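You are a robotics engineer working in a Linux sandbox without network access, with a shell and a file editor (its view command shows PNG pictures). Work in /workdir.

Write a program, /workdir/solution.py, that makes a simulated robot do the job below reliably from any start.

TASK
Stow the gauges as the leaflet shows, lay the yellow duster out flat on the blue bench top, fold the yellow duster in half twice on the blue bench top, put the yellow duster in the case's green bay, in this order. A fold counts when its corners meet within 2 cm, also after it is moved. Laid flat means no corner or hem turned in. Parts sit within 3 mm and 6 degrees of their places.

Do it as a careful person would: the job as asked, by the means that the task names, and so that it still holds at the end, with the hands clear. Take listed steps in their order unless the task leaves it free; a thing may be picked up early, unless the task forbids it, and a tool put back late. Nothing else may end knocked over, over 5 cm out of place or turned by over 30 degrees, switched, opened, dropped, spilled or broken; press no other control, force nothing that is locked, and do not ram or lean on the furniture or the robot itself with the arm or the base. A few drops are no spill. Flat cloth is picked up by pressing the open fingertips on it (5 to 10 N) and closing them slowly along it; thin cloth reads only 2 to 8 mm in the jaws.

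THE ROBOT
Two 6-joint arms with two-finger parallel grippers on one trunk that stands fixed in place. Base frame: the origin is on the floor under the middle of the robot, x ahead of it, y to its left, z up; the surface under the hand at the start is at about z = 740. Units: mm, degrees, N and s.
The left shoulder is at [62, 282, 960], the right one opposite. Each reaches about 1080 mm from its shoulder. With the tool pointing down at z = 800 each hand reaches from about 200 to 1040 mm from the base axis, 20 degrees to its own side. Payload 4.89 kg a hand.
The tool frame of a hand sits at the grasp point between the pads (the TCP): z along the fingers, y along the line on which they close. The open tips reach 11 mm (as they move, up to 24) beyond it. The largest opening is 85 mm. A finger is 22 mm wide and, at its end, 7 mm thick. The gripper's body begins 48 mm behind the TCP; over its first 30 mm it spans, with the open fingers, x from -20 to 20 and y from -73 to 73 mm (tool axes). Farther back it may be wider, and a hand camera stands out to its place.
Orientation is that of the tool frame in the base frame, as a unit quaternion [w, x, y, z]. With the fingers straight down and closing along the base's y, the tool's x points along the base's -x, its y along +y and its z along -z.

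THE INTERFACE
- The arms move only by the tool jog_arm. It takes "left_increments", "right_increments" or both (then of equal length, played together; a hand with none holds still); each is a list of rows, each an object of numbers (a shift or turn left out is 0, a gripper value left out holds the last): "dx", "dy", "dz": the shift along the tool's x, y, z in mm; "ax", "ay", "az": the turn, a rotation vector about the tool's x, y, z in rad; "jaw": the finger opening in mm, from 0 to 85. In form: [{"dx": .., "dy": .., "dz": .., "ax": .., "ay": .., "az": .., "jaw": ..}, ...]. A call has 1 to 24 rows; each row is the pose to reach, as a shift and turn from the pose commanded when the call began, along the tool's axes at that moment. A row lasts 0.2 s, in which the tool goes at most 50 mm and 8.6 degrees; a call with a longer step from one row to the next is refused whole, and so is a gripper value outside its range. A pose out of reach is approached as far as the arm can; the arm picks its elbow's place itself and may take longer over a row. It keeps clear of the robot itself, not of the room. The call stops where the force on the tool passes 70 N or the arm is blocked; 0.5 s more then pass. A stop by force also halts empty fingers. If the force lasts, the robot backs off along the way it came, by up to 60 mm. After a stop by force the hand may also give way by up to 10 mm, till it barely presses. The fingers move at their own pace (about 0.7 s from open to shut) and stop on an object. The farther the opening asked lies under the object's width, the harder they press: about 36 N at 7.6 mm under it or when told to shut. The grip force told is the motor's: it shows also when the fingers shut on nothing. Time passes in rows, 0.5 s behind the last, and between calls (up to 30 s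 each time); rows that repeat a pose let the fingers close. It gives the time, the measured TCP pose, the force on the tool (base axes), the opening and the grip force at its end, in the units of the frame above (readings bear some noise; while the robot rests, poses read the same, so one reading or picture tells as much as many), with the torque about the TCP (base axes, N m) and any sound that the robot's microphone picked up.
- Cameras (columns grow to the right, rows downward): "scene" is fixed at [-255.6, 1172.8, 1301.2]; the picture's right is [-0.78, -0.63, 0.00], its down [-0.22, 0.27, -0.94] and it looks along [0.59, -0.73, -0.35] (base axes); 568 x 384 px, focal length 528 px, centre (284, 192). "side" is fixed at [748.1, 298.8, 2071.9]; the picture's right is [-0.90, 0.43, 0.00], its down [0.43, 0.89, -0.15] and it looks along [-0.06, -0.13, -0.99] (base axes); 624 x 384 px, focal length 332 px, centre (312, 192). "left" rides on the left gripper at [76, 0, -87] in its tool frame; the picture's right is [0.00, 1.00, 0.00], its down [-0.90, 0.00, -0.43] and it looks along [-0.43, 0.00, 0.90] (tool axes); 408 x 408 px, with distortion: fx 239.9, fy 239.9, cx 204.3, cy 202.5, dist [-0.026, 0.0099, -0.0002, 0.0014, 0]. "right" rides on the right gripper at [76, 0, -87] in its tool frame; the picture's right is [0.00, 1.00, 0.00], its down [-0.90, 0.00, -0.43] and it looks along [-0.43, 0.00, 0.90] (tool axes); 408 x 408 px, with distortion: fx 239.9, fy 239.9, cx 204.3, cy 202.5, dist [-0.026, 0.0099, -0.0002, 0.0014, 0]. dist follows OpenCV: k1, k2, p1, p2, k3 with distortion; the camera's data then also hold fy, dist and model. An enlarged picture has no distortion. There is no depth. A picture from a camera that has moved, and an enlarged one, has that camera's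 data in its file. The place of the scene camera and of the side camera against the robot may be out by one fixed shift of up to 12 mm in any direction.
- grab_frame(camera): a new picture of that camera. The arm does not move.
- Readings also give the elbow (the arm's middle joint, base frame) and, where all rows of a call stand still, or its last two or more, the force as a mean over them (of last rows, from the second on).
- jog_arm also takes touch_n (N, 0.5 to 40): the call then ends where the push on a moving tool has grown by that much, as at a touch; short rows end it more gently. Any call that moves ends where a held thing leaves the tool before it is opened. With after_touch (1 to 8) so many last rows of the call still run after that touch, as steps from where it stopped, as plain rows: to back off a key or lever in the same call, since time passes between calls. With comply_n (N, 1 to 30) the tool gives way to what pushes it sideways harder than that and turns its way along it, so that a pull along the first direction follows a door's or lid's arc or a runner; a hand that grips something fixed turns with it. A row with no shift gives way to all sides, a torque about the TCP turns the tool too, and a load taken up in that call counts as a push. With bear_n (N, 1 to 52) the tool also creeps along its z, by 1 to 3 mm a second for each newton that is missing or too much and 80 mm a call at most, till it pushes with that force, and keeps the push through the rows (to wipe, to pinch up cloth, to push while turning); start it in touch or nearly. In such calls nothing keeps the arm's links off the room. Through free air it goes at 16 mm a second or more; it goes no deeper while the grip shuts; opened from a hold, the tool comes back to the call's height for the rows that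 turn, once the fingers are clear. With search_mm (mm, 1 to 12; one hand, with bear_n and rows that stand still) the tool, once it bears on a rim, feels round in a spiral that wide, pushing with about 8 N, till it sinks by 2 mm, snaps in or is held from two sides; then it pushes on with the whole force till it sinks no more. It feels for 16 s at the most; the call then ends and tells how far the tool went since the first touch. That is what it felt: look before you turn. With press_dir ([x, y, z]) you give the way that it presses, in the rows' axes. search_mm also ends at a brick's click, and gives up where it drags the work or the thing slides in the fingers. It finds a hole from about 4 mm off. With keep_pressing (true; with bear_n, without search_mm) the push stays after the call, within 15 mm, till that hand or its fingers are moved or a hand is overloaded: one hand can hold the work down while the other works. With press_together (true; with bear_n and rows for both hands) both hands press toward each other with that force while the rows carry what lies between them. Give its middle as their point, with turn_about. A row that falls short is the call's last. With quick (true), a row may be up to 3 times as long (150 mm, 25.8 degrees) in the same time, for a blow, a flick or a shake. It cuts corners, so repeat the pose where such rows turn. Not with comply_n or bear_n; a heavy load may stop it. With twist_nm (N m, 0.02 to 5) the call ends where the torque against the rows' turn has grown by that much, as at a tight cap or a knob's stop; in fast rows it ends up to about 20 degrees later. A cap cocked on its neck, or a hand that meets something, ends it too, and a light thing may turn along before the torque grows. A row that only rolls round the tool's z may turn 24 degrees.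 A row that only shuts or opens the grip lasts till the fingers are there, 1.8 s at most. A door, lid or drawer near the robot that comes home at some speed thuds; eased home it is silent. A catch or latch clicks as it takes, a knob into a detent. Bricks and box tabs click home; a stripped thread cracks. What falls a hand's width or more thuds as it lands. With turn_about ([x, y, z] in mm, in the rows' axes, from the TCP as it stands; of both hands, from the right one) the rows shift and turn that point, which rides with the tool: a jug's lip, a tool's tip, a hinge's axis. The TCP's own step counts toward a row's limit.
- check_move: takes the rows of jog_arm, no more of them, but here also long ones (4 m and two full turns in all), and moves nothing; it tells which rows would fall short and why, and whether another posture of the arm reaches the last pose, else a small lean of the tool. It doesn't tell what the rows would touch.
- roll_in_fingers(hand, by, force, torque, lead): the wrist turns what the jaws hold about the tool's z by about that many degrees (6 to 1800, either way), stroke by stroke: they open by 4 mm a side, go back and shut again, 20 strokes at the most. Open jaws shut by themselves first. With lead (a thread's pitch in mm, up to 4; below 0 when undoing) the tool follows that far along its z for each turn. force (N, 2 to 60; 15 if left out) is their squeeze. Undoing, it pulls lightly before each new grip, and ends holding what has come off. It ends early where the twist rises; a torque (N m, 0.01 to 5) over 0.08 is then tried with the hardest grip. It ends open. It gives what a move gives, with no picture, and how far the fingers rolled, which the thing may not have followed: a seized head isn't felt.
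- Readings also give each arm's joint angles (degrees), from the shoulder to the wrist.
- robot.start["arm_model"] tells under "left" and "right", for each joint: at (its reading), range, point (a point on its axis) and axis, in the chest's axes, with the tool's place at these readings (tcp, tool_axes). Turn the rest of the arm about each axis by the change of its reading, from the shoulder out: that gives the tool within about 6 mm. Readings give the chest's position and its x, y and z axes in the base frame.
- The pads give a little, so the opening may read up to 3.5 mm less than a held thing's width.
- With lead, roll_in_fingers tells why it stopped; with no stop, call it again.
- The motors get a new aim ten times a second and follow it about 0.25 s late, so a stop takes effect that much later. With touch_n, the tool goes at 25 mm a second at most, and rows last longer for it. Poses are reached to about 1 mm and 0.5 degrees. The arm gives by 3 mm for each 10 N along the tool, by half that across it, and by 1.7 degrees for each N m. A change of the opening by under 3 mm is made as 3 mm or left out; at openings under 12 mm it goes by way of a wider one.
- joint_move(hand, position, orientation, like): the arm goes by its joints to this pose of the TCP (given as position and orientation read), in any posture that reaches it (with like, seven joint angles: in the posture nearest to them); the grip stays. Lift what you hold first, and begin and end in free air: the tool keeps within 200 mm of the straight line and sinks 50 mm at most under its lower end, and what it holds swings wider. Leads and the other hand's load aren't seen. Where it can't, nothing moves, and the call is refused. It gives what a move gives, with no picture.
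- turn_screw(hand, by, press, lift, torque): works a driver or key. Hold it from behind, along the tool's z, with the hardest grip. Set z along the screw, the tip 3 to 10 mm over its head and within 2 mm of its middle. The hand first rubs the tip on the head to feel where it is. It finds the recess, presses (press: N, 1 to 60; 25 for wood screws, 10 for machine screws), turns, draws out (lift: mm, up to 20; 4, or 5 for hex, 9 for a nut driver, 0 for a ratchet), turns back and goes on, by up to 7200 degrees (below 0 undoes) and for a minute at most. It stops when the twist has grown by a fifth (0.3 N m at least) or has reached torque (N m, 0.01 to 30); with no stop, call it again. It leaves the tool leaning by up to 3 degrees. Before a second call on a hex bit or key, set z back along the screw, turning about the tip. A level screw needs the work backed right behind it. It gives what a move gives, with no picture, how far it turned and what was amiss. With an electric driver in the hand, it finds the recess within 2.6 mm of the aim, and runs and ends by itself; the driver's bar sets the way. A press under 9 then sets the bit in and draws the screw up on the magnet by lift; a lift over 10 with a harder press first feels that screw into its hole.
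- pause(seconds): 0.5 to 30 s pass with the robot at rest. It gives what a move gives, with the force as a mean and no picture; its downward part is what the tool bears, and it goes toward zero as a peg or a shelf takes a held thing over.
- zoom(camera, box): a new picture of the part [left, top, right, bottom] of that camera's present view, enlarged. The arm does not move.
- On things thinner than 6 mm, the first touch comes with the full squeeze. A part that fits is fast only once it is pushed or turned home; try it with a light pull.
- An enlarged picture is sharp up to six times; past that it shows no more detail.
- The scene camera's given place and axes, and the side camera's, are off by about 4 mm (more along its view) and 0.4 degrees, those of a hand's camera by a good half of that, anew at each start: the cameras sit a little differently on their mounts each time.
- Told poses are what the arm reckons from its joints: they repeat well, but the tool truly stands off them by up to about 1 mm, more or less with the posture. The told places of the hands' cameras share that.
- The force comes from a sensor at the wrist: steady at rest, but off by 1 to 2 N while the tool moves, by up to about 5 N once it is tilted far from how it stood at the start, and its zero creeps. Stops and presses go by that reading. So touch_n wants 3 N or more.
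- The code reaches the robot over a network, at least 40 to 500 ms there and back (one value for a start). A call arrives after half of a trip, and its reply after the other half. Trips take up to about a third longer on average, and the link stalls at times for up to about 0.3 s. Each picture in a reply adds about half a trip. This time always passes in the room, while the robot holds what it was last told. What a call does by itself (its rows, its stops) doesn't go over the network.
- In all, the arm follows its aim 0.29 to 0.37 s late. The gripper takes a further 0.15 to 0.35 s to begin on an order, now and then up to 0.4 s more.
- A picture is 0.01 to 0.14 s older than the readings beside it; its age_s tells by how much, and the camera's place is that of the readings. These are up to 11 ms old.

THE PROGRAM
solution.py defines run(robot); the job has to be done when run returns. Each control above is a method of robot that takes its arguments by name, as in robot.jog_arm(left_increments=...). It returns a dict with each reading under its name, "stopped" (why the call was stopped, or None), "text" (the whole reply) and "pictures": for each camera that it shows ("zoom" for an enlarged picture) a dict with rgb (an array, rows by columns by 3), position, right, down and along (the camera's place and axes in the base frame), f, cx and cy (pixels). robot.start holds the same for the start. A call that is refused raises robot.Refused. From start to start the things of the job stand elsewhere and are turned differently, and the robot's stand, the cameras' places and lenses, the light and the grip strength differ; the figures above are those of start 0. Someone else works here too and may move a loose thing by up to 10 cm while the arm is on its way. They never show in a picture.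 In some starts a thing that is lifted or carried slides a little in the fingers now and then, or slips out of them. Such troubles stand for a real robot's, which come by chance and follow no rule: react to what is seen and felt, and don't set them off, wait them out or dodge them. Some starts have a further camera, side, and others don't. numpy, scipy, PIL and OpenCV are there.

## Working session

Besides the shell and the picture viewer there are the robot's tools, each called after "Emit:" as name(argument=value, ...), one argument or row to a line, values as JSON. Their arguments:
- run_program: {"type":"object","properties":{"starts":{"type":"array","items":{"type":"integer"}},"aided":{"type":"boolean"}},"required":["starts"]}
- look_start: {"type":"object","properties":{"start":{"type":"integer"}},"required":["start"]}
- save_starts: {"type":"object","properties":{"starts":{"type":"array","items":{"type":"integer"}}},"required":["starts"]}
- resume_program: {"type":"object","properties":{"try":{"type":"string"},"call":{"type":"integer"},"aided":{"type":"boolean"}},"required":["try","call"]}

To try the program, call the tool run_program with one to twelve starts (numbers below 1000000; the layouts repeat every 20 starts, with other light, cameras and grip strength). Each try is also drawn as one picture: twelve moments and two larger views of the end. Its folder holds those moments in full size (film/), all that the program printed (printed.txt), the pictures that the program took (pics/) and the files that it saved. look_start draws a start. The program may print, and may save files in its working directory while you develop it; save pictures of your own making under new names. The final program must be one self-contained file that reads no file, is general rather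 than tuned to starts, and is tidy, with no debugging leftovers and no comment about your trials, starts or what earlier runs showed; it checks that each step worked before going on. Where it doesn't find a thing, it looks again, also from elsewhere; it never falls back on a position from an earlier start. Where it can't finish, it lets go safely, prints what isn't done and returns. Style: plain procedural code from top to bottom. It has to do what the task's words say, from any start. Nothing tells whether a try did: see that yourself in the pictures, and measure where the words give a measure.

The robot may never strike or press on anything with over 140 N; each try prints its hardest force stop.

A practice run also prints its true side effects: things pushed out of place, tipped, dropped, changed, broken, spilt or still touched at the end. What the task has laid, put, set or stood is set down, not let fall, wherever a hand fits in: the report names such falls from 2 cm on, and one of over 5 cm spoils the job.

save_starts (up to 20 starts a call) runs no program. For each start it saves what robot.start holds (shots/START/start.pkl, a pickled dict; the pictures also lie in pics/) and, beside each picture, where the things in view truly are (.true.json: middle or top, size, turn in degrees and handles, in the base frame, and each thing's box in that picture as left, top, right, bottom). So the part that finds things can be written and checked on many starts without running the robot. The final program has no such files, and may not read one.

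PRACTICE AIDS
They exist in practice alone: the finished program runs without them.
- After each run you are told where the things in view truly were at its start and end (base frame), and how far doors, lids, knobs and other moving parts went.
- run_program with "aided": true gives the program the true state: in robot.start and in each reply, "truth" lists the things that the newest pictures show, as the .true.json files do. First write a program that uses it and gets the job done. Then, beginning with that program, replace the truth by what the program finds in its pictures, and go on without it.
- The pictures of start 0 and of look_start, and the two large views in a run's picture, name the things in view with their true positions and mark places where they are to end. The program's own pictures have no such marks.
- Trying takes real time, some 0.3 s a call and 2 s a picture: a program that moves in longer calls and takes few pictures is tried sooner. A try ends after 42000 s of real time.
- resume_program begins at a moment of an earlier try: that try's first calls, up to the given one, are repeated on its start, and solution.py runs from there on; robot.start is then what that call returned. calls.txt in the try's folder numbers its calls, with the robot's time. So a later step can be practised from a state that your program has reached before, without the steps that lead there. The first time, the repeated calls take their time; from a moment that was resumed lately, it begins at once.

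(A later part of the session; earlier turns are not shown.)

```bash
cd /workdir && cat src/40_survey.py src/45_room.py
```

```text
# ---------------------------------------------------------------- views from above

SPOT_LEVEL = BENCH + 25.0


def make_grid(low, high, cell):
    """A raster over the bench; its rows run along x, its columns along y."""
    xs, ys = (np.arange(a, b, cell) for a, b in zip(low, high))
    return SimpleNamespace(low=np.array(low, float), cell=cell, xy=np.stack(np.meshgrid(xs, ys, indexing="ij"), -1))


def cell_of(grid, xy):
    return (np.asarray(xy, float) - grid.low) / grid.cell


def read_grid(grid, values, xy):
    cells = np.round(cell_of(grid, xy)).astype(int)
    return values[np.clip(cells[..., 0], 0, values.shape[0] - 1), np.clip(cells[..., 1], 0, values.shape[1] - 1)]


def polygon_mask(grid, corners):
    mask = np.zeros(grid.xy.shape[:2], np.uint8)
    cv2.fillConvexPoly(mask, cv2.convexHull(np.round(cell_of(grid, corners)[:, ::-1]).astype(np.int32)), 1)
    return mask > 0


def distance_to(grid, mask):
    return np.minimum(cv2.distanceTransform((~mask).astype(np.uint8), cv2.DIST_L2, 5), 1e4) * grid.cell


def largest(mask):
    labels, count = ndimage.label(mask)
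    return labels == 1 + np.bincount(labels[mask] - 1).argmax() if count else mask


def near_edge(grid, mask):
    """The mask's point nearest to the robot in each of its columns."""
    return grid.xy[mask.argmax(0), np.arange(mask.shape[1])][mask.any(0)]


def fit_rectangle(points):
    """Middle, sides and the bearing of the first side of the smallest rectangle round the points."""
    middle, sides, angle = cv2.minAreaRect(points.astype(np.float32))
    return np.array(middle), np.array(sides), angle


def from_above(picture, grid, z):
    """The picture laid on the plane at height z, and where that is not hidden by the hand."""
    points = np.dstack([grid.xy, np.full(grid.xy.shape[:2], z)])
    pixels = project(picture, points).astype(np.float32)
    rays = points - picture["position"]
    depth = np.maximum(rays @ picture["along"], 1.0)
    x, y = rays @ picture["right"] / depth, rays @ picture["down"] / depth
    free = y < -0.08 if picture.get("shut") else (y < 0.11) | ((np.abs(x) < 0.28) & (y < 0.6))
    seen = free & (pixels.min(2) > 1) & (pixels.max(2) < picture["rgb"].shape[0] - 2) & (np.hypot(x, y) < 1.3)
    return cv2.remap(picture["rgb"], pixels, None, cv2.INTER_LINEAR), seen


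def on_spot_level(picture, points):
    """Where the points show in the picture when that is laid on the plane at SPOT_LEVEL."""
    eye = picture["position"]
    return eye[:2] + (points[:, :2] - eye[:2]) * (eye[2] - SPOT_LEVEL) / np.maximum(eye[2] - points[:, 2:], 10.0)


def silhouette(picture, grid, corners):
    return polygon_mask(grid, on_spot_level(picture, corners))


def tints(image):
    """How much bluer than red, and how much greener than red, each pixel is."""
    red, green, blue = np.moveaxis(np.log(cv2.GaussianBlur(image, (0, 0), 0.7).astype(np.float32) + 12.0), 2, 0)
    return blue - red, green - red


def is_yellow(image):
    blueness, greenness = tints(image)
    return (greenness - blueness > 0.55) & (greenness > -0.3) & (blueness < -0.5)


def is_green(image):
    blueness, greenness = tints(image)
    return (greenness > 0.2) & (greenness - blueness > 0.05)


def is_wooden(image):
    return (tints(image)[0] < -0.2) & ~is_yellow(image)


def is_blue(image):
    blueness, greenness = tints(image)
    bluish = (blueness > 0.1) & (blueness - greenness > 0.02) & (greenness > 0.03)
    if not bluish.any():
        return bluish
    return bluish & (blueness > 0.33 * np.median(blueness[bluish])) \
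        & (image[..., 2] > 0.3 * np.median(image[..., 2][bluish]))


def vote(views, test):
    """For each cell, the share of the views from above that show it with this colour."""
    return sum(test(image * seen[..., None]) & seen for image, seen in views) / np.maximum(sum(seen for _, seen in views), 1)


# ---------------------------------------------------------------- finding things

def map_bench(rig, views):
    """Notes where the bench top is, and where the duster and other things cover it; tells whether it shows."""
    grid = rig.grid
    blue, yellow = vote(views, is_blue), vote(views, is_yellow)
    bare = ndimage.binary_opening(blue > 0.4, iterations=10)
    bay = ndimage.binary_opening(vote(views, is_green) > 0.5, iterations=10)
    bare &= largest(bare | (distance_to(grid, bay) < 60))
    if bare.sum() * grid.cell ** 2 < 2e5:
        return False
    rig.front = float(np.percentile(near_edge(grid, bare)[:, 0], 35.0))
    rig.bench = polygon_mask(grid, grid.xy[bare & ~ndimage.binary_erosion(bare)]) & (grid.xy[..., 0] >= rig.front)
    rig.open_bench = distance_to(grid, ~rig.bench) > 6
    rig.duster_area = largest(ndimage.binary_opening((yellow > 0.4) & rig.bench, iterations=3))
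    rig.covered = rig.bench & (blue < 0.2) & (yellow == 0) & np.any([seen for _, seen in views], axis=0)
    return True


def spot_case(rig, views):
    """The case's rough pose (x, y, yaw), from its green bay and the wood round it, or None."""
    grid = rig.grid
    bay = largest(ndimage.binary_opening((vote(views, is_green) > 0.5) & rig.bench, iterations=6))
    if bay.sum() * grid.cell ** 2 < 15000:
        return None
    wood = vote(views, is_wooden) * rig.bench
    middle, _, angle = fit_rectangle(grid.xy[bay])
    probes = np.stack(np.meshgrid(np.arange(110.0, 220.0, 10.0), np.arange(-80.0, 81.0, 10.0)), -1).reshape(-1, 2)
    yaw = max((angle + 90.0 * k for k in range(4)),
              key=lambda turn: read_grid(grid, wood, middle + probes @ spin(UP, turn)[:2, :2].T).mean())
    return np.r_[middle - BAY_MIDDLE[0] * heading(yaw), wrap(yaw)]


def spot_leaflet(rig):
    """The leaflet's pose (x, y, yaw), from the bench that it covers, or None."""
    grid = rig.grid
    covered = ndimage.binary_closing(rig.covered & ~polygon_mask(grid, case_corners(rig, 8.0)), iterations=2)
    edge = near_edge(grid, largest(ndimage.binary_opening(covered, np.ones((16, 16)))))
    if len(edge) < 110:
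        return None
    yaw = np.median([bearing(after - before) for before, after in zip(edge, edge[80:])]) - 90.0
    depth = edge @ heading(yaw)
    across = edge[np.abs(depth - np.median(depth)) < 10] @ heading(yaw + 90.0)
    middle = (across.min() + across.max()) / 2
    return np.r_[(np.median(depth) - 4.0) * heading(yaw) + middle * heading(yaw + 90.0), yaw]


def new_spot(xy, red, slant=0.0):
    """A loose thing; misses counts the attempts at it that came to nothing."""
    return SimpleNamespace(xy=np.array(xy[:2]), red=red, name=None, yaw=0.0, stands=False, misses=0, slant=slant)


def odd_patches(rig, picture, grid):
    """Where the picture shows something that is neither bench, case, leaflet, duster nor stowed gauge,
    where that is red, and where the picture reaches; all on the plane at SPOT_LEVEL."""
    image, seen = from_above(picture, grid, SPOT_LEVEL)
    eye = picture["position"]
    box = np.array([at_height(corner, BENCH + top) for corner in case_corners(rig, 3.0) for top in (0.0, BAY_WALL)])
    case, known = silhouette(picture, grid, box), silhouette(picture, grid, leaflet_corners(rig, 8.0))
    for xy, radius, top in on_deck(rig):
        known |= silhouette(picture, grid, np.vstack([arc(radius + 3.0, BENCH + z, xy)[:, :3] for z in (DECK, top)]))
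    known |= distance_to(grid, distance_to(grid, ndimage.binary_opening(is_yellow(image), iterations=3)) > 30) > 24
    beneath = eye[:2] + (grid.xy - eye[:2]) * (eye[2] - BENCH) / (eye[2] - SPOT_LEVEL)
    usable = seen & ~known & read_grid(rig.grid, rig.open_bench, beneath)
    blueness, greenness = tints(image)
    bare, wooden = usable & ~case, case & seen & is_wooden(image)
    filled = np.where(bare, blueness, np.median(blueness[bare]) if bare.any() else 0.6)
    usual = cv2.medianBlur(np.clip(filled * 160, 0, 255).astype(np.uint8), int(45 / grid.cell) * 2 + 1) / 160.0
    if wooden.any():
        wooden = blueness < max(np.median(blueness[wooden]) + 0.3, -0.25)
    red = usable & (greenness < -0.6)
    odd = red | usable & (blueness < 0.55 * usual - 0.03) & ~(case & ndimage.binary_dilation(wooden | is_green(image), iterations=2))
    odd = ndimage.binary_closing(ndimage.binary_opening(odd), iterations=int(round(3 / grid.cell)))
    return ndimage.binary_opening(ndimage.binary_fill_holes(odd), iterations=int(round(3 / grid.cell))), red, seen


def spot_gauges(rig, picture, grid):
    """The small loose things that the picture shows on the bench or on the case."""
    odd, red, seen = odd_patches(rig, picture, grid)
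    eye = picture["position"]
    labels, count = ndimage.label(odd)
    border = distance_to(grid, ~seen) < 3 * grid.cell
    spots = []
    for label in range(1, count + 1):
        blob = labels == label
        area = blob.sum() * grid.cell ** 2
        if 110 < area < 4500 and np.ptp(grid.xy[blob], axis=0).max() < 95 and not (blob & border).any():
            is_red = (blob & red).sum() * grid.cell ** 2 > 70
            middle = grid.xy[blob & red if is_red else blob].mean(0)
            height = BENCH + (38.0 if is_red else 16.0 if area > 800 else 30.0)
            middle = eye[:2] + (middle - eye[:2]) * (eye[2] - height) / (eye[2] - SPOT_LEVEL)
            spots.append(new_spot(middle, is_red, length(middle - eye[:2]) / (eye[2] - SPOT_LEVEL)))
            spots[-1].misses = int(read_grid(rig.grid, rig.duster_area, middle))
    return spots


def merge_spots(spots):
    """One spot for each thing: the one seen most nearly from above."""
    kept = []
    for spot in sorted(spots, key=lambda spot: spot.slant):
        twins = [known for known in kept if length(spot.xy - known.xy) < 27]
        if twins:
            twins[0].red |= spot.red
        else:
            kept.append(spot)
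    return kept


def read_survey(rig, pictures):
    """Finds the bench, the case, the leaflet and the loose things in the pictures; tells whether it did."""
    if not map_bench(rig, [from_above(picture, rig.grid, BENCH) for picture in pictures]):
        return False
    case = spot_case(rig, [from_above(picture, rig.grid, BENCH + DECK) for picture in pictures])
    if case is None:
        return False
    rig.case = case
    leaflet = spot_leaflet(rig)
    if leaflet is None:
        return False
    rig.leaflet = leaflet
    grid = make_grid((280.0, -680.0), (1100.0, 680.0), 1.5)
    rig.loose = merge_spots([spot for picture in pictures for spot in spot_gauges(rig, picture, grid)])
    return True


def survey(rig, shift):
    """Looks the bench over with both hands' cameras; shift moves the points of view."""
    lift(rig, HANDS, 1060.0)
    jaws = {hand: None if gripping(rig, hand) else 85.0 for hand in HANDS}
    rows = ((470.0, 10.0), (610.0, 5.0), (745.0, -3.0))
    pictures = []
    for (x, pitch), sides in [(row, (450, -130)) for row in rows] + [(row, (130, -430)) for row in rows[::-1]]:
        turn = downward(0.0, pitch)
        follow(rig, {hand: [(np.array([x - abs(shift) / 2, y + shift, 1160.0]) - turn @ CAMERA_AT, turn, jaws[hand])]
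                     for hand, y in zip(HANDS, sides)})
        pictures += [take_frame(rig, hand) for hand in HANDS]
    return read_survey(rig, pictures)


def identify(picture, spot):
    """Fits the gauges' outlines round the spot; gives the name and pose of the one that fits, or None."""
    field = edge_field(picture, 1.3)
    best = (0.0, None, None)
    for name, kind in GAUGES.items():
        if (kind.shape == "plug") != spot.red:
            continue
        turns = kind.shape == "vee"
        _, pose = search(picture, field, lambda pose: standing_outline(picture, name, pose), spot.xy, 14.0,
                         1.0 if turns else 0.5, np.arange(0.0, 180.0, 4.0) if turns else [0.0])
        outline = gauge_outline(name, bearing(picture["position"][:2] - pose[:2]) - pose[2])
        pose, _ = refine([picture], lambda x: [(picture, placed(outline, x * [1, 1, turns]))], pose, (3.0, 1.5))
        score = match(picture, field, placed(outline, pose))[0]
        if score > best[0]:
            best = (score, name, pose)
    note("identify", spot.xy, best)
    if best[0] <= 0.62: show("unknown", picture)  # DEBUG
    return best[1:] if best[0] > 0.62 else None


# ---------------------------------------------------------------- keeping clear

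def hand_hull(jaw):
    """Points on the outside of the hand at this opening, in the tool's frame."""
    sections = ((0, 11, 0), (0, 11, 7), (12, 11, 0), (12, 11, 8), (25, 11, 11), (36, 14, 22), (50, 18, 36), (75, 20, 45))
    points = [(x * wide, side * (jaw / 2 + out), tip_reach(jaw) - back)
              for back, wide, out in sections for x in (-1, 0, 1) for side in (-1, 1)]
    return np.array(points + [(x, y, -95.0) for x in (-45, 60, 100) for y in (-45, 0, 45)] + [(-45, 0, -200.0)], float)


def room_round(rig, points, apart_from=None):
    """The least gap between the points and whatever stands as high as they are."""
    xy, height = points[:, :2], points[:, 2] - BENCH
    outside, in_bay, on_top = case_gaps(rig, xy)
    obstacles = [(-99.0, 0.0), (outside, BAY_FLOOR), (np.maximum(outside, in_bay), DECK),
                 (np.max([outside, in_bay, on_top], axis=0), BAY_WALL + 2.0)]
    posts = [(spot.xy, GAUGES[spot.name].radius, GAUGES[spot.name].height) if spot.stands
             else (spot.xy, 17.0 if spot.red else 24.0, 46.0) for spot in rig.loose if spot is not apart_from]
    obstacles += [(np.hypot(*(xy - middle).T) - radius, top + 3.0) for middle, radius, top in posts + on_deck(rig)]
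    return float(np.min([np.where(height < top + 0.8, gap, 99.0) for gap, top in obstacles] + [leaflet_gaps(rig, points)]))


def round_the_leaflet(rig, start, end, jaw):
    """Places to pass on the way between two poses, so that the hand and its load keep off the leaflet."""
    hull = np.vstack([hand_hull(jaw), [(x, y, 50.0) for x in (-20, 20) for y in (-20, 20)]])
    shares = np.linspace(0.0, 1.0, 21)[:, None, None]
    way = (1 - shares) * (start[0] + hull @ start[1].T) + shares * (end[0] + hull @ end[1].T)
    gaps = leaflet_gaps(rig, way).min(1)
    if gaps.min() > min(20.0, gaps[0], gaps[-1]) - 1.0:
        return []
    ahead = at_height(heading(rig.leaflet[2]), 0.0)
    return [place - max((place[:2] - rig.leaflet[:2]) @ ahead[:2] + 55.0, 0.0) * ahead for place in (start[0], end[0])]


def travel(rig, hand, place, turn, jaw=None, step=42.0):
    """Goes to the pose by way of the higher of its height and the present one; tells what stopped it."""
    here, frame = position(rig, hand), axes(rig, hand)
    level = max(place[2], min(here[2], place[2] + 60.0))
    start, end = in_reach(hand, at_height(here, max(here[2], level)), frame), in_reach(hand, at_height(place, level), turn)
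    passes = round_the_leaflet(rig, (start, frame), (end, turn), max(opening(rig, hand), jaw or 0.0))
    route = [(start, frame, None)] if start[2] > here[2] + 10 else []
    route += [(point, lie, jaw) for point, lie in zip(passes, (frame, turn))]
    route += [(end, turn, jaw)] if level > place[2] + 10 else []
    return follow(rig, {hand: route + [(place, turn, jaw)]}, step)


def insist(stopped):
    if stopped:
        raise Stuck("an arm did not get through: " + stopped)


def park(rig, hand):
    """Takes a hand up and back to its own side."""
    place = np.array([470.0, 1.1 * ARM_BASE[hand][1], 1040.0])
    if length(position(rig, hand) - place) > 15:
        lift(rig, [hand], 880.0)
        insist(travel(rig, hand, place, downward()))


def go_to(rig, hand, place, turn, jaw=None):
    """Like travel, with the other hand out of the way, for a way that has to be free."""
    park(rig, other(hand))
    insist(travel(rig, hand, place, turn, jaw))
```

```bash
cd /workdir && cat src/50_gauges.py src/58_stow.py
```

```text
# ---------------------------------------------------------------- handling standing gauges

CARRY = 68.0


def unhidden(rig, picture, model, pose, below_tcp):
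    """The part of the case's outline that shows in the picture in front of the right hand and what it holds."""
    frame, origin = axes(rig, "right"), position(rig, "right")
    outline = placed(model, pose)[:, :3]
    eye, points = frame.T @ (picture["position"] - origin), (outline - origin) @ frame
    crossing = eye + (points - eye) * (below_tcp - eye[2]) / (points[:, 2:] - eye[2])
    pixels = project(picture, outline)
    return model[(crossing[:, 0] > 26) & (pixels.min(1) > 6) & (pixels.max(1) < picture["rgb"].shape[0] - 7)]


def fit_case(rig, picture, span, least, below_tcp=0.0):
    """The case's pose in the picture, looked for within span of where it was; None if less than least fits."""
    shown = unhidden(rig, picture, case_outline(rig.filled), rig.case, below_tcp)
    if len(shown) < 50:
        return None
    _, pose = search(picture, edge_field(picture, 1.3), lambda pose: placed(shown, pose), rig.case, span, 1.0,
                     rig.case[2] + np.arange(-0.4, 0.41, 0.1) * span)
    pose, share = refine([picture], lambda pose: [(picture, placed(shown, pose))], pose)
    if share < 0.8 and least > 0.5: show("case", picture, placed(shown, pose))  # DEBUG
    note("case", pose, share, len(shown))
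    return pose if share > least else None


def calibrate(rig):
    """Finds how the right camera truly sits on its hand, from three views of the empty deck."""
    pictures, outlines, pixels = [], [], []
    for yaw, offset, height in ((-70.0, (95.0, 30.0), 190.0), (0.0, (125.0, 0.0), 150.0), (70.0, (95.0, -30.0), 190.0)):
        go_to(rig, "right", at_height(on_case(rig, offset), BENCH + height), downward(yaw), 85.0)
        picture = take_closeup(rig, "right", at_height(on_case(rig, (95.0, 0.0)), BENCH + DECK), 125.0)
        pose = fit_case(rig, picture, 12.0, 0.3)
        if pose is None:
            return False
        pictures.append(picture)
        outlines.append(unhidden(rig, picture, case_outline(), pose, 0.0))
        pixels.append(project(picture, placed(outlines[-1], pose)[:, :3]))

    def views_of(values):
        return [(corrected(picture, values[3:]), placed(outline, values[:3]))
                for picture, outline in zip(pictures, outlines)]

    def misses(values):
        return np.concatenate([(project(picture, outline[:, :3]) - seen).ravel() for (picture, outline), seen
                               in zip(views_of(values), pixels)] + [values[3:] * [2, 2, 2, 20, 20, 20]])

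    values = least_squares(misses, np.r_[pose, np.zeros(6)]).x
    values, share = refine(pictures, views_of, values, (3.5, 2.5, 1.5), np.array([0, 0, 0, 0.2, 0.2, 0.2, 6, 6, 6]))
    note("calibration", values, share)
    if share < 0.75:
        return False
    rig.case, rig.camera_fix["right"] = values[:3], values[3:]
    return True


def find_everything(rig):
    for _ in range(4):
        shift = (0.0, 45.0, -45.0)[rig.surveys % 3]
        rig.surveys += 1
        if survey(rig, shift) and (rig.camera_fix["right"].any() or calibrate(rig)):
            note("survey", rig.front, rig.case, rig.leaflet, len(rig.loose))
            return
    raise Stuck("the case and its leaflet were not found")


def relocate_case(rig):
    """Makes sure that the case still stands where it was."""
    go_to(rig, "right", at_height(on_case(rig, (110.0, 0.0)), BENCH + 190.0), downward(), 85.0)
    picture = take_closeup(rig, "right", at_height(on_case(rig, (95.0, 0.0)), BENCH + DECK), 135.0)
    pose = fit_case(rig, picture, 8.0, 0.5)
    if pose is None:
        find_everything(rig)
    else:
        rig.case = pose


def plan_grip(rig, spot):
    """The roomiest way to take a standing gauge; the right hand, upright, where it can."""
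    kind = GAUGES[spot.name]
    if kind.shape == "vee":
        ways = [(wrap(spot.yaw + turn, 180.0), width) for turn, width in ((0.0, 28.0), (90.0, 36.0))]
    else:
        ways = [(turn, kind.grip) for turn in np.arange(-90.0, 91.0, 15.0)]
    grips = []
    for hand in HANDS:
        for pitch in (0.0, -12.0, -24.0):
            for yaw, width in ways:
                turn = downward(yaw, pitch)
                tips = BENCH + kind.tips + 11.0 * np.sin(np.radians(-pitch))
                place = at_height(spot.xy, tips) - turn[:, 2] * tip_reach(width)
                room = room_round(rig, place + hand_hull(width + 10.0) @ turn.T, spot)
                direct = hand == "right" and pitch == 0.0
                merit = 3 * min(room, 4.0) + min(room, 12.0) + 14 * direct + pitch / 8 - abs(yaw) / 45 - 3 * (width > kind.grip)
                if stretch(hand, place + CARRY * UP, turn) < 0.965 and room > -3.0:
                    grips.append(SimpleNamespace(name=spot.name, hand=hand, place=place, turn=turn, width=width,
                                                 direct=direct, fallen=False, pitch=pitch, yaw=yaw, merit=merit))
    return max(grips, key=lambda grip: grip.merit, default=None)


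def hover_over(rig, xy):
    """Brings a hand's camera as nearly over this point as it goes; gives that hand."""
    options = [(length((back, side)) + 90.0 * (hand == "left"), hand, at_height(xy + (-back, side), BENCH + 140.0))
               for hand in HANDS for back in np.arange(0.0, 301.0, 15.0) for side in (0.0, -30.0, 30.0)]
    for _, hand, place in sorted(options, key=lambda option: option[0]):
        if stretch(hand, place, downward()) < 0.965 and leaflet_gaps(rig, place + hand_hull(85.0) @ downward().T).min() > 18:
            go_to(rig, hand, place, downward(), 85.0)
            return hand
    return None


def forget(rig, spot):
    rig.loose = [known for known in rig.loose if known is not spot]


def inspect(rig, spot):
    """Looks closely at a loose thing and at what lies round it; tells whether it is there."""
    hand = hover_over(rig, spot.xy)
    for radius in (75.0, 150.0) if hand else ():
        picture = take_closeup(rig, hand, at_height(spot.xy, BENCH + 20), radius)
        seen = spot_gauges(rig, picture, make_grid(spot.xy - radius, spot.xy + radius, 1.0))
        rest = [known for known in rig.loose if known is not spot]
        fresh = [new for new in seen if all(length(new.xy - known.xy) > 20 for known in rest)]
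        fresh.sort(key=lambda new: length(new.xy - spot.xy))
        rig.loose += fresh[1:]
        if not fresh:
            continue
        moved = length(fresh[0].xy - spot.xy) > 25
        spot.xy, spot.red = fresh[0].xy, fresh[0].red
        if moved or radius > 75.0:
            hand = hover_over(rig, spot.xy) or hand
            picture = take_closeup(rig, hand, at_height(spot.xy, BENCH + 20), 75.0)
        found = case_gaps(rig, spot.xy)[0] > 0 and identify(picture, spot)
        spot.stands = bool(found)
        if found:
            spot.name, spot.xy, spot.yaw = found[0], found[1][:2], found[1][2]
        return True
    note("nothing at", spot.xy)
    return False


def in_grip(rig, held):
    return abs(opening(rig, held.hand) - held.width + 0.5) < 2.5


def see_held(rig, held, play):
    """Measures how the gauge sits in the fingers, and tells whether it shows there.

    One that seems to have moved across them by more than play has slid along them."""
    kind, hand = GAUGES[held.name], held.hand
    origin, frame = position(rig, hand), axes(rig, hand)
    picture = take_closeup(rig, hand, origin + frame @ (held.foot + held.lie[:, 2] * (kind.height - 8.0)), 42.0)
    model = gauge_outline(held.name, bearing(held.lie.T @ (CAMERA_AT - held.foot)))
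    model = np.hstack([model[:, :3] @ held.lie.T + held.foot, model[:, 3:] @ held.lie.T])
    model = model[(np.abs(model[:, 1]) < held.width / 2 - 1.2) | (model[:, 0] > 16)]
    field = edge_field(picture, 2.0)

    def shifted(shift):
        return np.hstack([(model[:, :3] + shift) @ frame.T + origin, model[:, 3:] @ frame.T])

    def fitted(forward, down, stiffness):
        shifts = np.stack(np.meshgrid(forward, np.arange(-3.0, 3.1, 0.5), down), -1).reshape(-1, 3)
        start = shifts[match(picture, field, shifted(np.zeros(3)), shifts @ frame.T).argmax()]
        return refine([picture], lambda shift: [(picture, shifted(shift))], start, (6.0, 4.0, 2.5), np.array(stiffness))[0]

    shift = fitted(np.arange(-8.0, 8.1, 0.4), 0.0, (0.02, 0.02, 50.0))
    if abs(shift[0]) > play:
        note("  rigid", shift)
        shift = fitted(0.0, np.arange(-12.0, 14.1, 0.5), (50.0, 0.02, 0.02))
        show("held", picture, shifted(shift))
    score = match(picture, field, shifted(shift))[0]
    note("held", held.name, "w", opening(rig, hand), shift, score)
    if score > 0.45:
        held.foot = held.foot + shift
    return score > 0.45


def close_on(rig, held, height):
    """Comes down on the gauge from this far above and grips it; goes back up unless it then has it."""
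    hand, above = held.hand, held.place + height * UP
    go_to(rig, hand, above, held.turn, held.width + 10.0)
    move(rig, hand, held.place, held.turn, step=5.0, touch_n=4.0)
    if position(rig, hand)[2] < held.place[2] + 3.0:
        set_jaws(rig, [hand], held.width - 9.0)
        if in_grip(rig, held):
            return True
    note("GRIP FAILED", opening(rig, hand), position(rig, hand) - held.place, rig.reading["stopped"])
    set_jaws(rig, [hand], held.width + 10.0)
    move(rig, hand, above, held.turn)
    return False


def take_gauge(rig, spot):
    """Grips the standing gauge and lifts it; gives what is held, or None."""
    held = plan_grip(rig, spot)
    note("grip", spot.name, held and (held.hand, held.yaw, held.pitch, held.width, held.merit))
    if held is None or not close_on(rig, held, 54.0 - GAUGES[spot.name].tips):
        return None
    origin, frame = position(rig, held.hand), axes(rig, held.hand)
    held.foot = frame.T @ (at_height(spot.xy, BENCH) - origin) * [1, 0, 1]
    held.lie = frame.T @ spin(UP, held.yaw + 90.0 * (held.width > GAUGES[held.name].grip))
    held.direct &= see_held(rig, held, 99.0)
    forget(rig, spot)
    move(rig, held.hand, origin + CARRY * UP, held.turn, step=25.0)
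    return held


def pose_for(held, foot, wanted=None):
    """The tool's pose that stands the held gauge upright on this point; a vee block lies along the wanted bearing."""
    yaw = bearing((downward(0.0, held.pitch) @ held.lie)[:, 0])
    if wanted is not None and GAUGES[held.name].shape == "vee":
        yaw += wrap(wanted - yaw, 180.0)
    turn = spin(UP, yaw) @ held.lie.T
    return foot - turn @ held.foot, turn


def let_go(rig, held):
    set_jaws(rig, [held.hand], held.width + 7.0)
    lift(rig, [held.hand], BENCH + 100.0)


def free_pose(rig, held):
    """The tool's pose that puts the held gauge on a bare place of the bench, within easy reach."""
    grid, hand = rig.grid, held.hand
    gap = distance_to(grid, ~rig.bench | rig.duster_area | polygon_mask(grid, case_corners(rig))
                      | polygon_mask(grid, leaflet_corners(rig, 0.0)[:, :2]))
    for spot in rig.loose:
        gap = np.minimum(gap, np.linalg.norm(grid.xy - spot.xy, axis=2) - 24.0)
    reach = {each: np.linalg.norm(grid.xy - ARM_BASE[each], axis=2) for each in HANDS}
    beyond = np.abs(reach[hand] - 580.0) - 100.0 if held.fallen else np.maximum(reach[hand], reach["right"]) - 850.0
    merit = np.minimum(gap, 70.0) - np.maximum(beyond, 0.0) - 0.03 * np.linalg.norm(grid.xy - position(rig, hand)[:2], axis=2)
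    places = grid.xy[::6, ::6].reshape(-1, 2)[np.argsort(-merit[::6, ::6].ravel())[:200]]
    poses = [pose_for(held, at_height(xy, BENCH)) for xy in places]
    return max(poses, key=lambda pose: min(room_round(rig, pose[0] + hand_hull(held.width + 7.0) @ pose[1].T), 12.0))


def set_down(rig, held):
    """Puts the held gauge down on a free place; notes where it is, also if it fell on the way."""
    hand = held.hand
    if in_grip(rig, held):
        place, turn = free_pose(rig, held)
        if not travel(rig, hand, place + CARRY * UP, turn, step=35.0):
            move(rig, hand, place + 20.0 * UP, turn)
    foot = position(rig, hand) + axes(rig, hand) @ held.foot
    if in_grip(rig, held):
        move(rig, hand, position(rig, hand) - (foot[2] - BENCH + 10.0) * UP, step=2.5, touch_n=4.0)
    note("set down" if in_grip(rig, held) else "LOST", held.name, foot, position(rig, hand)[2], opening(rig, hand), rig.reading["stopped"])
    rig.loose.append(new_spot(foot, GAUGES[held.name].shape == "plug"))
    rig.loose[-1].name = held.name
    let_go(rig, held)


def sight_seat(rig, held, seat):
    """Holds the gauge over the deck and measures both; tells whether it did."""
    for span in (4.0, 12.0):
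        lookout = seat if held.width == GAUGES["vee block"].grip else (max(seat[0], 125.0), seat[1])
        place, turn = pose_for(held, at_height(on_case(rig, lookout), BENCH + CARRY), rig.case[2] + 90.0)
        if travel(rig, "right", place, turn, step=35.0) or not in_grip(rig, held) or not see_held(rig, held, 1.4):
            return False
        picture = take_closeup(rig, "right", at_height(place + 60.0 * turn[:, 0], BENCH + DECK), 95.0)
        pose = fit_case(rig, picture, span, 0.7, held.foot[2])
        if pose is not None:
            rig.case = pose
            return True
        if span < 12.0:
            find_everything(rig)
    return False


def insert(rig, held):
    """Carries the held gauge to its seat and puts it in; tells whether it is home."""
    kind = GAUGES[held.name]
    seat = next(seat for seat in kind.seats if seat not in rig.filled)
    for _ in range(2):
        if not in_grip(rig, held) or not sight_seat(rig, held, seat):
            break
        home, turn = pose_for(held, at_height(on_case(rig, seat), BENCH + kind.foot), rig.case[2] + 90.0)
        entry = home + 16.0 * UP
        if follow(rig, {"right": [(at_height(home, position(rig, "right")[2]), turn, None), (entry, turn, None)]}, 20.0):
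            note("ENTRY", rig.reading["stopped"], position(rig, "right") - entry)
            continue
        settle(rig, "right", entry, turn)
        move(rig, "right", home - 3.0 * UP, turn, step=1.6, touch_n=11.0)
        note("push", position(rig, "right") - home, rig.reading["right_ft_force"], rig.reading["stopped"] and "stop")
        if position(rig, "right")[2] < home[2] + 2.5 and in_grip(rig, held):
            let_go(rig, held)
            rig.filled.append(seat)
            return True
        move(rig, "right", position(rig, "right") + 8.0 * UP, step=4.0)
    return False


# ---------------------------------------------------------------- following the leaflet

def check_seats(rig):
    """Looks at the deck, and strikes the seats that show no gauge off the list of the filled ones."""
    go_to(rig, "right", at_height(on_case(rig, (140.0, 0.0)), BENCH + 165.0), downward(), 85.0)
    picture = take_closeup(rig, "right", at_height(on_case(rig, (100.0, 0.0)), BENCH + DECK), 115.0)
    field = edge_field(picture, 1.3)
    outlines = []  # DEBUG
    for name, kind in GAUGES.items():
        for seat in kind.seats:

            def outline_of(pose):
                outline = standing_outline(picture, name, pose, kind.foot)
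                return outline[outline[:, 2] > BENCH + DECK + 1.0]

            score, pose = search(picture, field, outline_of, on_case(rig, seat), 3.0, 0.5, [rig.case[2] + 90.0])
            note("seat", name, score, pose[:2] - on_case(rig, seat))
            outlines.append(outline_of(pose))  # DEBUG
            if score < 0.55 and seat in rig.filled:
                rig.filled.remove(seat)
    show("seats", picture, np.vstack(outlines))


def unstowed(rig, shapes=sum(LEAFLET_STEPS, ())):
    return [name for name, kind in GAUGES.items()
            if kind.shape in shapes and any(seat not in rig.filled for seat in kind.seats)]


def stow_step(rig, shapes):
    """Stows the gauges of one of the leaflet's steps."""
    surveys = rig.surveys
    for _ in range(40):
        wanted = unstowed(rig, shapes)
        if not wanted or rig.surveys > surveys + 4:
            break
        likely = [spot for spot in rig.loose if spot.misses < 2
                  and (spot.name in wanted if spot.name else spot.red == ("plug" in shapes))]
        if not likely:
            find_everything(rig)
            continue
        spot = min(likely, key=lambda spot: (spot.misses, spot.name is None, spot.xy[1] * (1 if "ring" in shapes else -1)))
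        if not inspect(rig, spot):
            forget(rig, spot)
        elif not spot.stands:
            spot.misses += 1
            rescue(rig, spot)
        elif spot.name in wanted:
            held = take_gauge(rig, spot)
            if held is None:
                spot.misses += 1
            elif not (held.direct and insert(rig, held)):
                set_down(rig, held)


def stow_gauges(rig):
    for _ in range(2):
        for shapes in LEAFLET_STEPS:
            stow_step(rig, shapes)
        check_seats(rig)
        if not unstowed(rig):
            return
    raise Stuck("not stowed: " + ", ".join(unstowed(rig)))
```

```bash
cd /workdir && cat src/55_fallen.py src/60_outline.py
```

```text
# ---------------------------------------------------------------- gauges that have fallen
# A fallen gauge's pose is its middle and its axes, the lie.

RESCUE_LIFT = 90.0


def drums(name):
    """The cylinders (radius, low, high) that make up a round gauge."""
    kind = GAUGES[name]
    return [(kind.radius, 0.0, 21.5), (7.5, 26.0, 43.5)] if kind.shape == "plug" else [(kind.radius, 0.3, kind.height - 0.3)]


def within(name, points):
    """Which of the points, in the gauge's own frame, lie well inside it."""
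    x, y, z = np.moveaxis(points, -1, 0)
    if GAUGES[name].shape == "vee":
        return (np.abs(x) < 17.6) & (np.abs(y) < 13.6) & (z > 0.4) & (z < np.minimum(29.6, 16.4 + 1.15 * np.abs(y)))
    return np.any([(np.hypot(x, y) < radius - 0.4) & (z > low + 0.3) & (z < high - 0.3)
                   for radius, low, high in drums(name)], axis=0)


def fallen_outline(picture, name, middle, lie):
    """The edges that the picture shows of a gauge in any pose, in the base frame."""
    kind = GAUGES[name]
    foot = middle - lie[:, 2] * kind.height / 2
    eye = lie.T @ (picture["position"] - foot)
    if kind.shape == "vee":
        profile = [(-14, 0), (14, 0), (14, 30), (11.45, 30), (0, 17), (-11.45, 30), (-14, 30)]
        edges = [line((-18, *corner), (18, *corner), 3.0) for corner in profile]
        edges += [line((x, *profile[k - 1]), (x, *profile[k]), 3.0) for x in (-18, 18) for k in (0, 1, 2, 4, 5)]
    else:
        edges = [edge for radius, low, high in drums(name) for edge in
                 (arc(radius, low, spacing=3.0), arc(radius, high, spacing=3.0), flanks(radius, low, high, bearing(eye)))]
        if kind.shape == "ring":
            edges += [arc(kind.radius - 7.45, z, spacing=3.0) for z in (0.0, kind.height)]
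    edges = np.vstack(edges)
    sight = edges[:, None, :3] + np.geomspace(1.0, 40.0, 14)[:, None] * unit(eye)
    edges = edges[~within(name, sight).any(1)]
    return np.hstack([edges[:, :3] @ lie.T + foot, edges[:, 3:] @ lie.T])


def oddness(rig, pictures, points):
    """For each of the points, how much of what the pictures show round it is a loose thing, from 0 to 1."""
    grid = make_grid(points[:, :2].min(0) - 60.0, points[:, :2].max(0) + 60.0, 1.0)
    maps = [cv2.GaussianBlur(odd_patches(rig, picture, grid)[0].astype(np.float32), (0, 0), 6.0) for picture in pictures]
    return np.mean([read_grid(grid, odd, on_spot_level(picture, points)) for picture, odd in zip(pictures, maps)], axis=0)


def rough_poses(pictures, name, near, shifts, priors):
    """The poses, with one edge of the gauge level and its middle shifted from near, that fit the pictures best."""
    fields = [edge_field(picture, 0.9 * pixels_per_mm(picture, near)) for picture in pictures]
    planes = [np.linalg.svd([near - picture["position"]])[2][1:] for picture in pictures]
    cells = [np.unique(np.round(shifts @ plane.T / 2), axis=0, return_inverse=True) for plane in planes]
    found = []
    for axis in np.eye(3)[:1 + (GAUGES[name].shape == "vee")]:
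        for tilt in np.arange(0.0, 181.0, 15.0):
            for yaw in np.arange(0.0, 360.0, 15.0) if tilt % 180 or axis[1] else [0.0]:
                lie = spin(UP, yaw) @ spin(axis, tilt)
                scores = priors + np.mean([
                    match(picture, field, fallen_outline(picture, name, near, lie), 2 * steps @ plane)[index.ravel()]
                    for picture, field, plane, (steps, index) in zip(pictures, fields, planes, cells)], axis=0)
                found.append((scores.max(), near + shifts[scores.argmax()], lie))
    return [pose[1:] for pose in sorted(found, key=lambda pose: -pose[0])[:14]]


def fit_fallen(rig, pictures, names, xy):
    """The score, name, middle and lie of the gauge that fits the pictures best round the point."""
    near, steps = at_height(xy, BENCH + 28.0), np.arange(-24.0, 24.1, 1.5)
    shifts = np.stack(np.meshgrid(steps, steps, steps), -1).reshape(-1, 3)
    priors = 0.3 * oddness(rig, pictures, near + shifts)
    shifts, priors = shifts[priors >= 0.4 * priors.max()], priors[priors >= 0.4 * priors.max()]
    fields = [edge_field(picture, 1.3) for picture in pictures]
    fits = []
    for name in names:
        for middle, lie in rough_poses(pictures, name, near, shifts, priors):
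            for reaches in ((10.0, 6.0), (4.0, 2.0)):
                outlines = [fallen_outline(picture, name, middle, lie) for picture in pictures]

                def views_of(values):
                    turn = spin(values[3:], 1.0)
                    return [(picture, np.hstack([(outline[:, :3] - middle) @ turn.T + middle + values[:3],
                                                 outline[:, 3:] @ turn.T])) for picture, outline in zip(pictures, outlines)]

                values, _ = refine(pictures, views_of, np.zeros(6), reaches)
                middle, lie = middle + values[:3], spin(values[3:], 1.0) @ lie
            score = np.mean([match(picture, field, fallen_outline(picture, name, middle, lie))[0]
                             for picture, field in zip(pictures, fields)])
            fits.append((float(score), name, middle, lie))
    return max(fits, key=lambda fit: fit[0])


def ways_to_grip(name, lie):
    """For each way to grip the fallen gauge: the level line along which the jaws close, the width there,
    the grip's place along the gauge's axis from its middle, and half its height when it lies."""
    kind = GAUGES[name]
    if kind.shape == "vee":
        return [(lie[:, k], width, -2.0, half) for k, width, half in ((0, 36.0, 14.0), (1, 28.0, 18.0)) if abs(lie[2, k]) < 0.5]
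    lines = [np.cross(lie[:, 2], UP)] if abs(lie[2, 2]) < 0.98 else [at_height(heading(way), 0.0) for way in range(0, 180, 15)]
    places = {"plug": ((15.0, 13.0), (2 * kind.radius, -11.0)), "ring": ((kind.grip, 0.0),),
              "cylinder": ((kind.grip, -11.0), (kind.grip, 0.0), (kind.grip, 11.0))}[kind.shape]
    return [(across, width, along, kind.radius) for across in lines for width, along in places]


def plan_rescues(rig, spot, middle, lie):
    """The grips that take a fallen gauge and put it on the bench, the best first.

    The hand swings about the line of its jaws in between: to stand the gauge up where it can, else to lay it."""
    name, kind = spot.name, GAUGES[spot.name]
    rests = ((0.0, 0), (90.0, 1), (-90.0, 1), (180.0, 0 if kind.shape in ("ring", "cylinder") else 2))
    grips = []
    for (across, width, along, half), side, pitch, depth in product(
            ways_to_grip(name, lie), (-90.0, 90.0), np.arange(-45.0, 46.0, 15.0), (9.0, 4.5, 1.0, -2.0)):
        yaw = wrap(bearing(across) + side)
        turn, hull = downward(yaw, pitch), hand_hull(width + 10.0)
        place = middle + along * lie[:, 2] + (depth - tip_reach(width)) * turn[:, 2]
        shut = place + hand_hull(width + 1.0) @ turn.T + np.arange(0.0, 40.0, 5.0)[:, None, None] * UP
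        room = room_round(rig, place + hull @ turn.T, spot)
        if room < -4.0 or within(name, (shut - middle) @ lie + kind.height / 2 * UP).any():
            continue
        tilt = np.degrees(np.arctan2(lie[:2, 2] @ heading(yaw), lie[2, 2]))
        for (rest, turns_left), hand in product(rests, HANDS):
            last = pitch + wrap(rest - tilt)
            foot = turn.T @ (middle - place) - downward(0.0, last)[2] * (half if turns_left == 1 else kind.height / 2)
            if abs(last) < 52 and ((hull - foot) @ downward(0.0, last)[2]).min() > 2.0 \
                    and WRIST_RANGE[hand][0] < yaw < WRIST_RANGE[hand][1] and stretch(hand, place + RESCUE_LIFT * UP, turn) < 0.965:
                merit = 3 * min(room, 4.0) + min(room, 12.0) - 22 * turns_left + 5 * (hand == "right") + depth / 2 \
                    - (abs(pitch) + abs(last) + max(-pitch, 0.0)) / 20 - abs(yaw) / 60
                grips.append(SimpleNamespace(name=name, hand=hand, place=place, turn=turn, width=width, yaw=yaw, pitch=last,
                                             foot=foot, lie=downward(0.0, last).T, fallen=True, merit=merit))
    return sorted(grips, key=lambda grip: -grip.merit)


def rescue(rig, spot):
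    """Measures from four sides how a gauge lies that does not stand on the bench, and takes it to a free place."""
    pictures = []
    for offset in ((60.0, 0.0), (30.0, 110.0), (-70.0, 0.0), (30.0, -110.0)):
        hand = hover_over(rig, spot.xy + offset)
        if hand:
            pictures.append(take_closeup(rig, hand, at_height(spot.xy, SPOT_LEVEL), 62.0))
    names = [name for name in unstowed(rig) if name == spot.name or (GAUGES[name].shape == "plug") == spot.red]
    if not names or len(pictures) < 2:
        return
    score, name, middle, lie = fit_fallen(rig, pictures, names, spot.xy)
    note("fallen", name, score, middle, lie[:, 2])
    show("fallen", pictures[1], fallen_outline(pictures[1], name, middle, lie))
    if score < 0.42:
        return
    spot.name, spot.xy = name, middle[:2]
    held = next((grip for grip in plan_rescues(rig, spot, middle, lie)[:40] if reaches(rig, grip.hand, grip.place, grip.turn)), None)
    note("rescue", held and (held.hand, held.yaw, float(np.degrees(np.arccos(-held.turn[2, 2]))), held.pitch, held.width, held.merit))
    if held and close_on(rig, held, RESCUE_LIFT):
        forget(rig, spot)
        follow(rig, {held.hand: [(held.place + RESCUE_LIFT * UP, turn, None) for turn in (held.turn, downward(held.yaw))]}, 25.0)
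        set_down(rig, held)


# ---------------------------------------------------------------- the duster's outline

SIDE = 285.0


def left_of(direction):
    return np.array([-direction[1], direction[0]])


def trace(grid, mask):
    """The mask's outline, anticlockwise, with a point every millimetre."""
    contours, _ = cv2.findContours(mask.astype(np.uint8), cv2.RETR_EXTERNAL, cv2.CHAIN_APPROX_NONE)
    columns, rows = max(contours, key=len)[:, 0].T
    points = ndimage.gaussian_filter1d(grid.xy[rows, columns], 1.2, axis=0, mode="wrap")
    if cv2.contourArea(points.astype(np.float32), True) < 0:
        points = points[::-1]
    points = np.vstack([points, points[:1]])
    way = np.r_[0.0, np.cumsum(np.linalg.norm(np.diff(points, axis=0), axis=1))]
    return np.stack([np.interp(np.arange(0.0, way[-1] - 0.5), way, points[:, k]) for k in (0, 1)], -1)


def stretch_of(outline, first, last):
    return outline[np.arange(first, last + 1) % len(outline)]


def bends(outline, reach):
    """By how many degrees the outline turns left at each of its points."""
    ahead, behind = np.roll(outline, -reach, 0) - outline, outline - np.roll(outline, reach, 0)
    return wrap(np.degrees(np.arctan2(ahead[:, 1], ahead[:, 0]) - np.arctan2(behind[:, 1], behind[:, 0])))


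def straight_line(points):
    """A point on the line through the points, its direction, and how far the points stray from it."""
    middle = points.mean(0)
    direction = np.linalg.svd(points - middle, full_matrices=False)[2][0]
    direction = direction * np.sign(direction @ (points[-1] - points[0]))
    return middle, direction, float(np.abs((points - middle) @ left_of(direction)).max())


def free_corners(outline):
    """The sharp right angles between straight hems, in their order along the outline."""
    bend = bends(outline, 10)
    corners = []
    for index in np.flatnonzero((bend > 55) & (bend == ndimage.maximum_filter1d(bend, 31, mode="wrap"))):
        before, incoming, stray_in = straight_line(stretch_of(outline, index - 45, index - 5))
        after, outgoing, stray_out = straight_line(stretch_of(outline, index + 5, index + 45))
        if abs(wrap(bearing(outgoing) - bearing(incoming)) - 90) < 20 and max(stray_in, stray_out) < 3.0:
            xy = before + incoming * ((after - before) @ left_of(outgoing)) / (incoming @ left_of(outgoing))
            if length(xy - outline[index]) < 5.0:
                corners.append(SimpleNamespace(xy=xy, incoming=incoming, outgoing=outgoing))
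    return corners


def read_duster(rig, picture, near, z):
    """The duster as the picture shows it from above, if it lies at the height z, or None."""
    grid = make_grid(np.asarray(near) - 330.0, np.asarray(near) + 330.0, 1.0)
    image, seen = from_above(picture, grid, z)
    blueness, greenness = tints(image)
    core = largest(ndimage.binary_opening(is_yellow(image) & seen & (grid.xy[..., 0] > rig.front - 15), iterations=2))
    pale = seen & (blueness < -0.2) & (greenness - blueness > 0.2) & (greenness > -0.3) & (distance_to(grid, core) < 25)
    mask = ndimage.binary_fill_holes(largest(ndimage.binary_opening(pale)))
    if core.sum() < 3000:
        return None
    outline = trace(grid, mask)
    centre, sides, angle = fit_rectangle(outline)
    if sides[0] < sides[1]:
        sides, angle = sides[::-1], angle + 90.0
    return SimpleNamespace(picture=picture, grid=grid, mask=mask, outline=outline, corners=free_corners(outline),
                           share=mask.sum() / SIDE ** 2, middle=grid.xy[mask].mean(0),
                           centre=centre, sides=sides, angle=wrap(angle, 180.0),
                           whole=not (ndimage.binary_dilation(mask, iterations=4) & ~ndimage.binary_erosion(seen)).any())


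def lies_flat(duster):
    corners = np.array([corner.xy for corner in duster.corners])
    return len(corners) == 4 and duster.share > 0.96 \
        and np.linalg.norm(corners - np.roll(corners, 1, 0), axis=1).min() > SIDE - 12


def lies_folded(duster, long, short):
    """Whether the outline is a full rectangle of these shares of the duster's side, as when the corners meet."""
    excess = duster.sides - SIDE * np.array([long, short])
    return bool(np.all((excess > -14.0) & (excess < 17.0))) and duster.share > 0.93 * long * short \
        and duster.share * SIDE ** 2 > 0.87 * duster.sides.prod()


def slack_hem(duster):
    """The two neighbouring free corners that lie nearest together, if they are too near; else None."""
    pairs = [(first, second) for first, second in zip(duster.corners, duster.corners[1:] + duster.corners[:1])
             if 150.0 < length(second.xy - first.xy) < SIDE - 10.0
             and min(first.outgoing @ unit(second.xy - first.xy), second.incoming @ unit(second.xy - first.xy)) > 0.75]
    return min(pairs, key=lambda pair: length(pair[1].xy - pair[0].xy) + 0.6 * abs(pair[1].xy[0] - pair[0].xy[0]) ** 2
               / length(pair[1].xy - pair[0].xy) * 0.15, default=None)


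def ragged_side(duster, combed):
    """The bearing of the side with the most cloth turned in; combed tells that the near side was just done."""
    clean = sum((unit(corner.xy - duster.middle) for corner in duster.corners), np.zeros(2))

    def need(way):
        extent = np.ptp(duster.outline @ heading(way))
        return (SIDE - extent) / 25.0 - 3.0 * clean @ heading(way) - 100.0 * (combed and abs(wrap(way - 180)) < 45)

    return max((duster.angle + 90.0 * k for k in range(4)), key=need)
```

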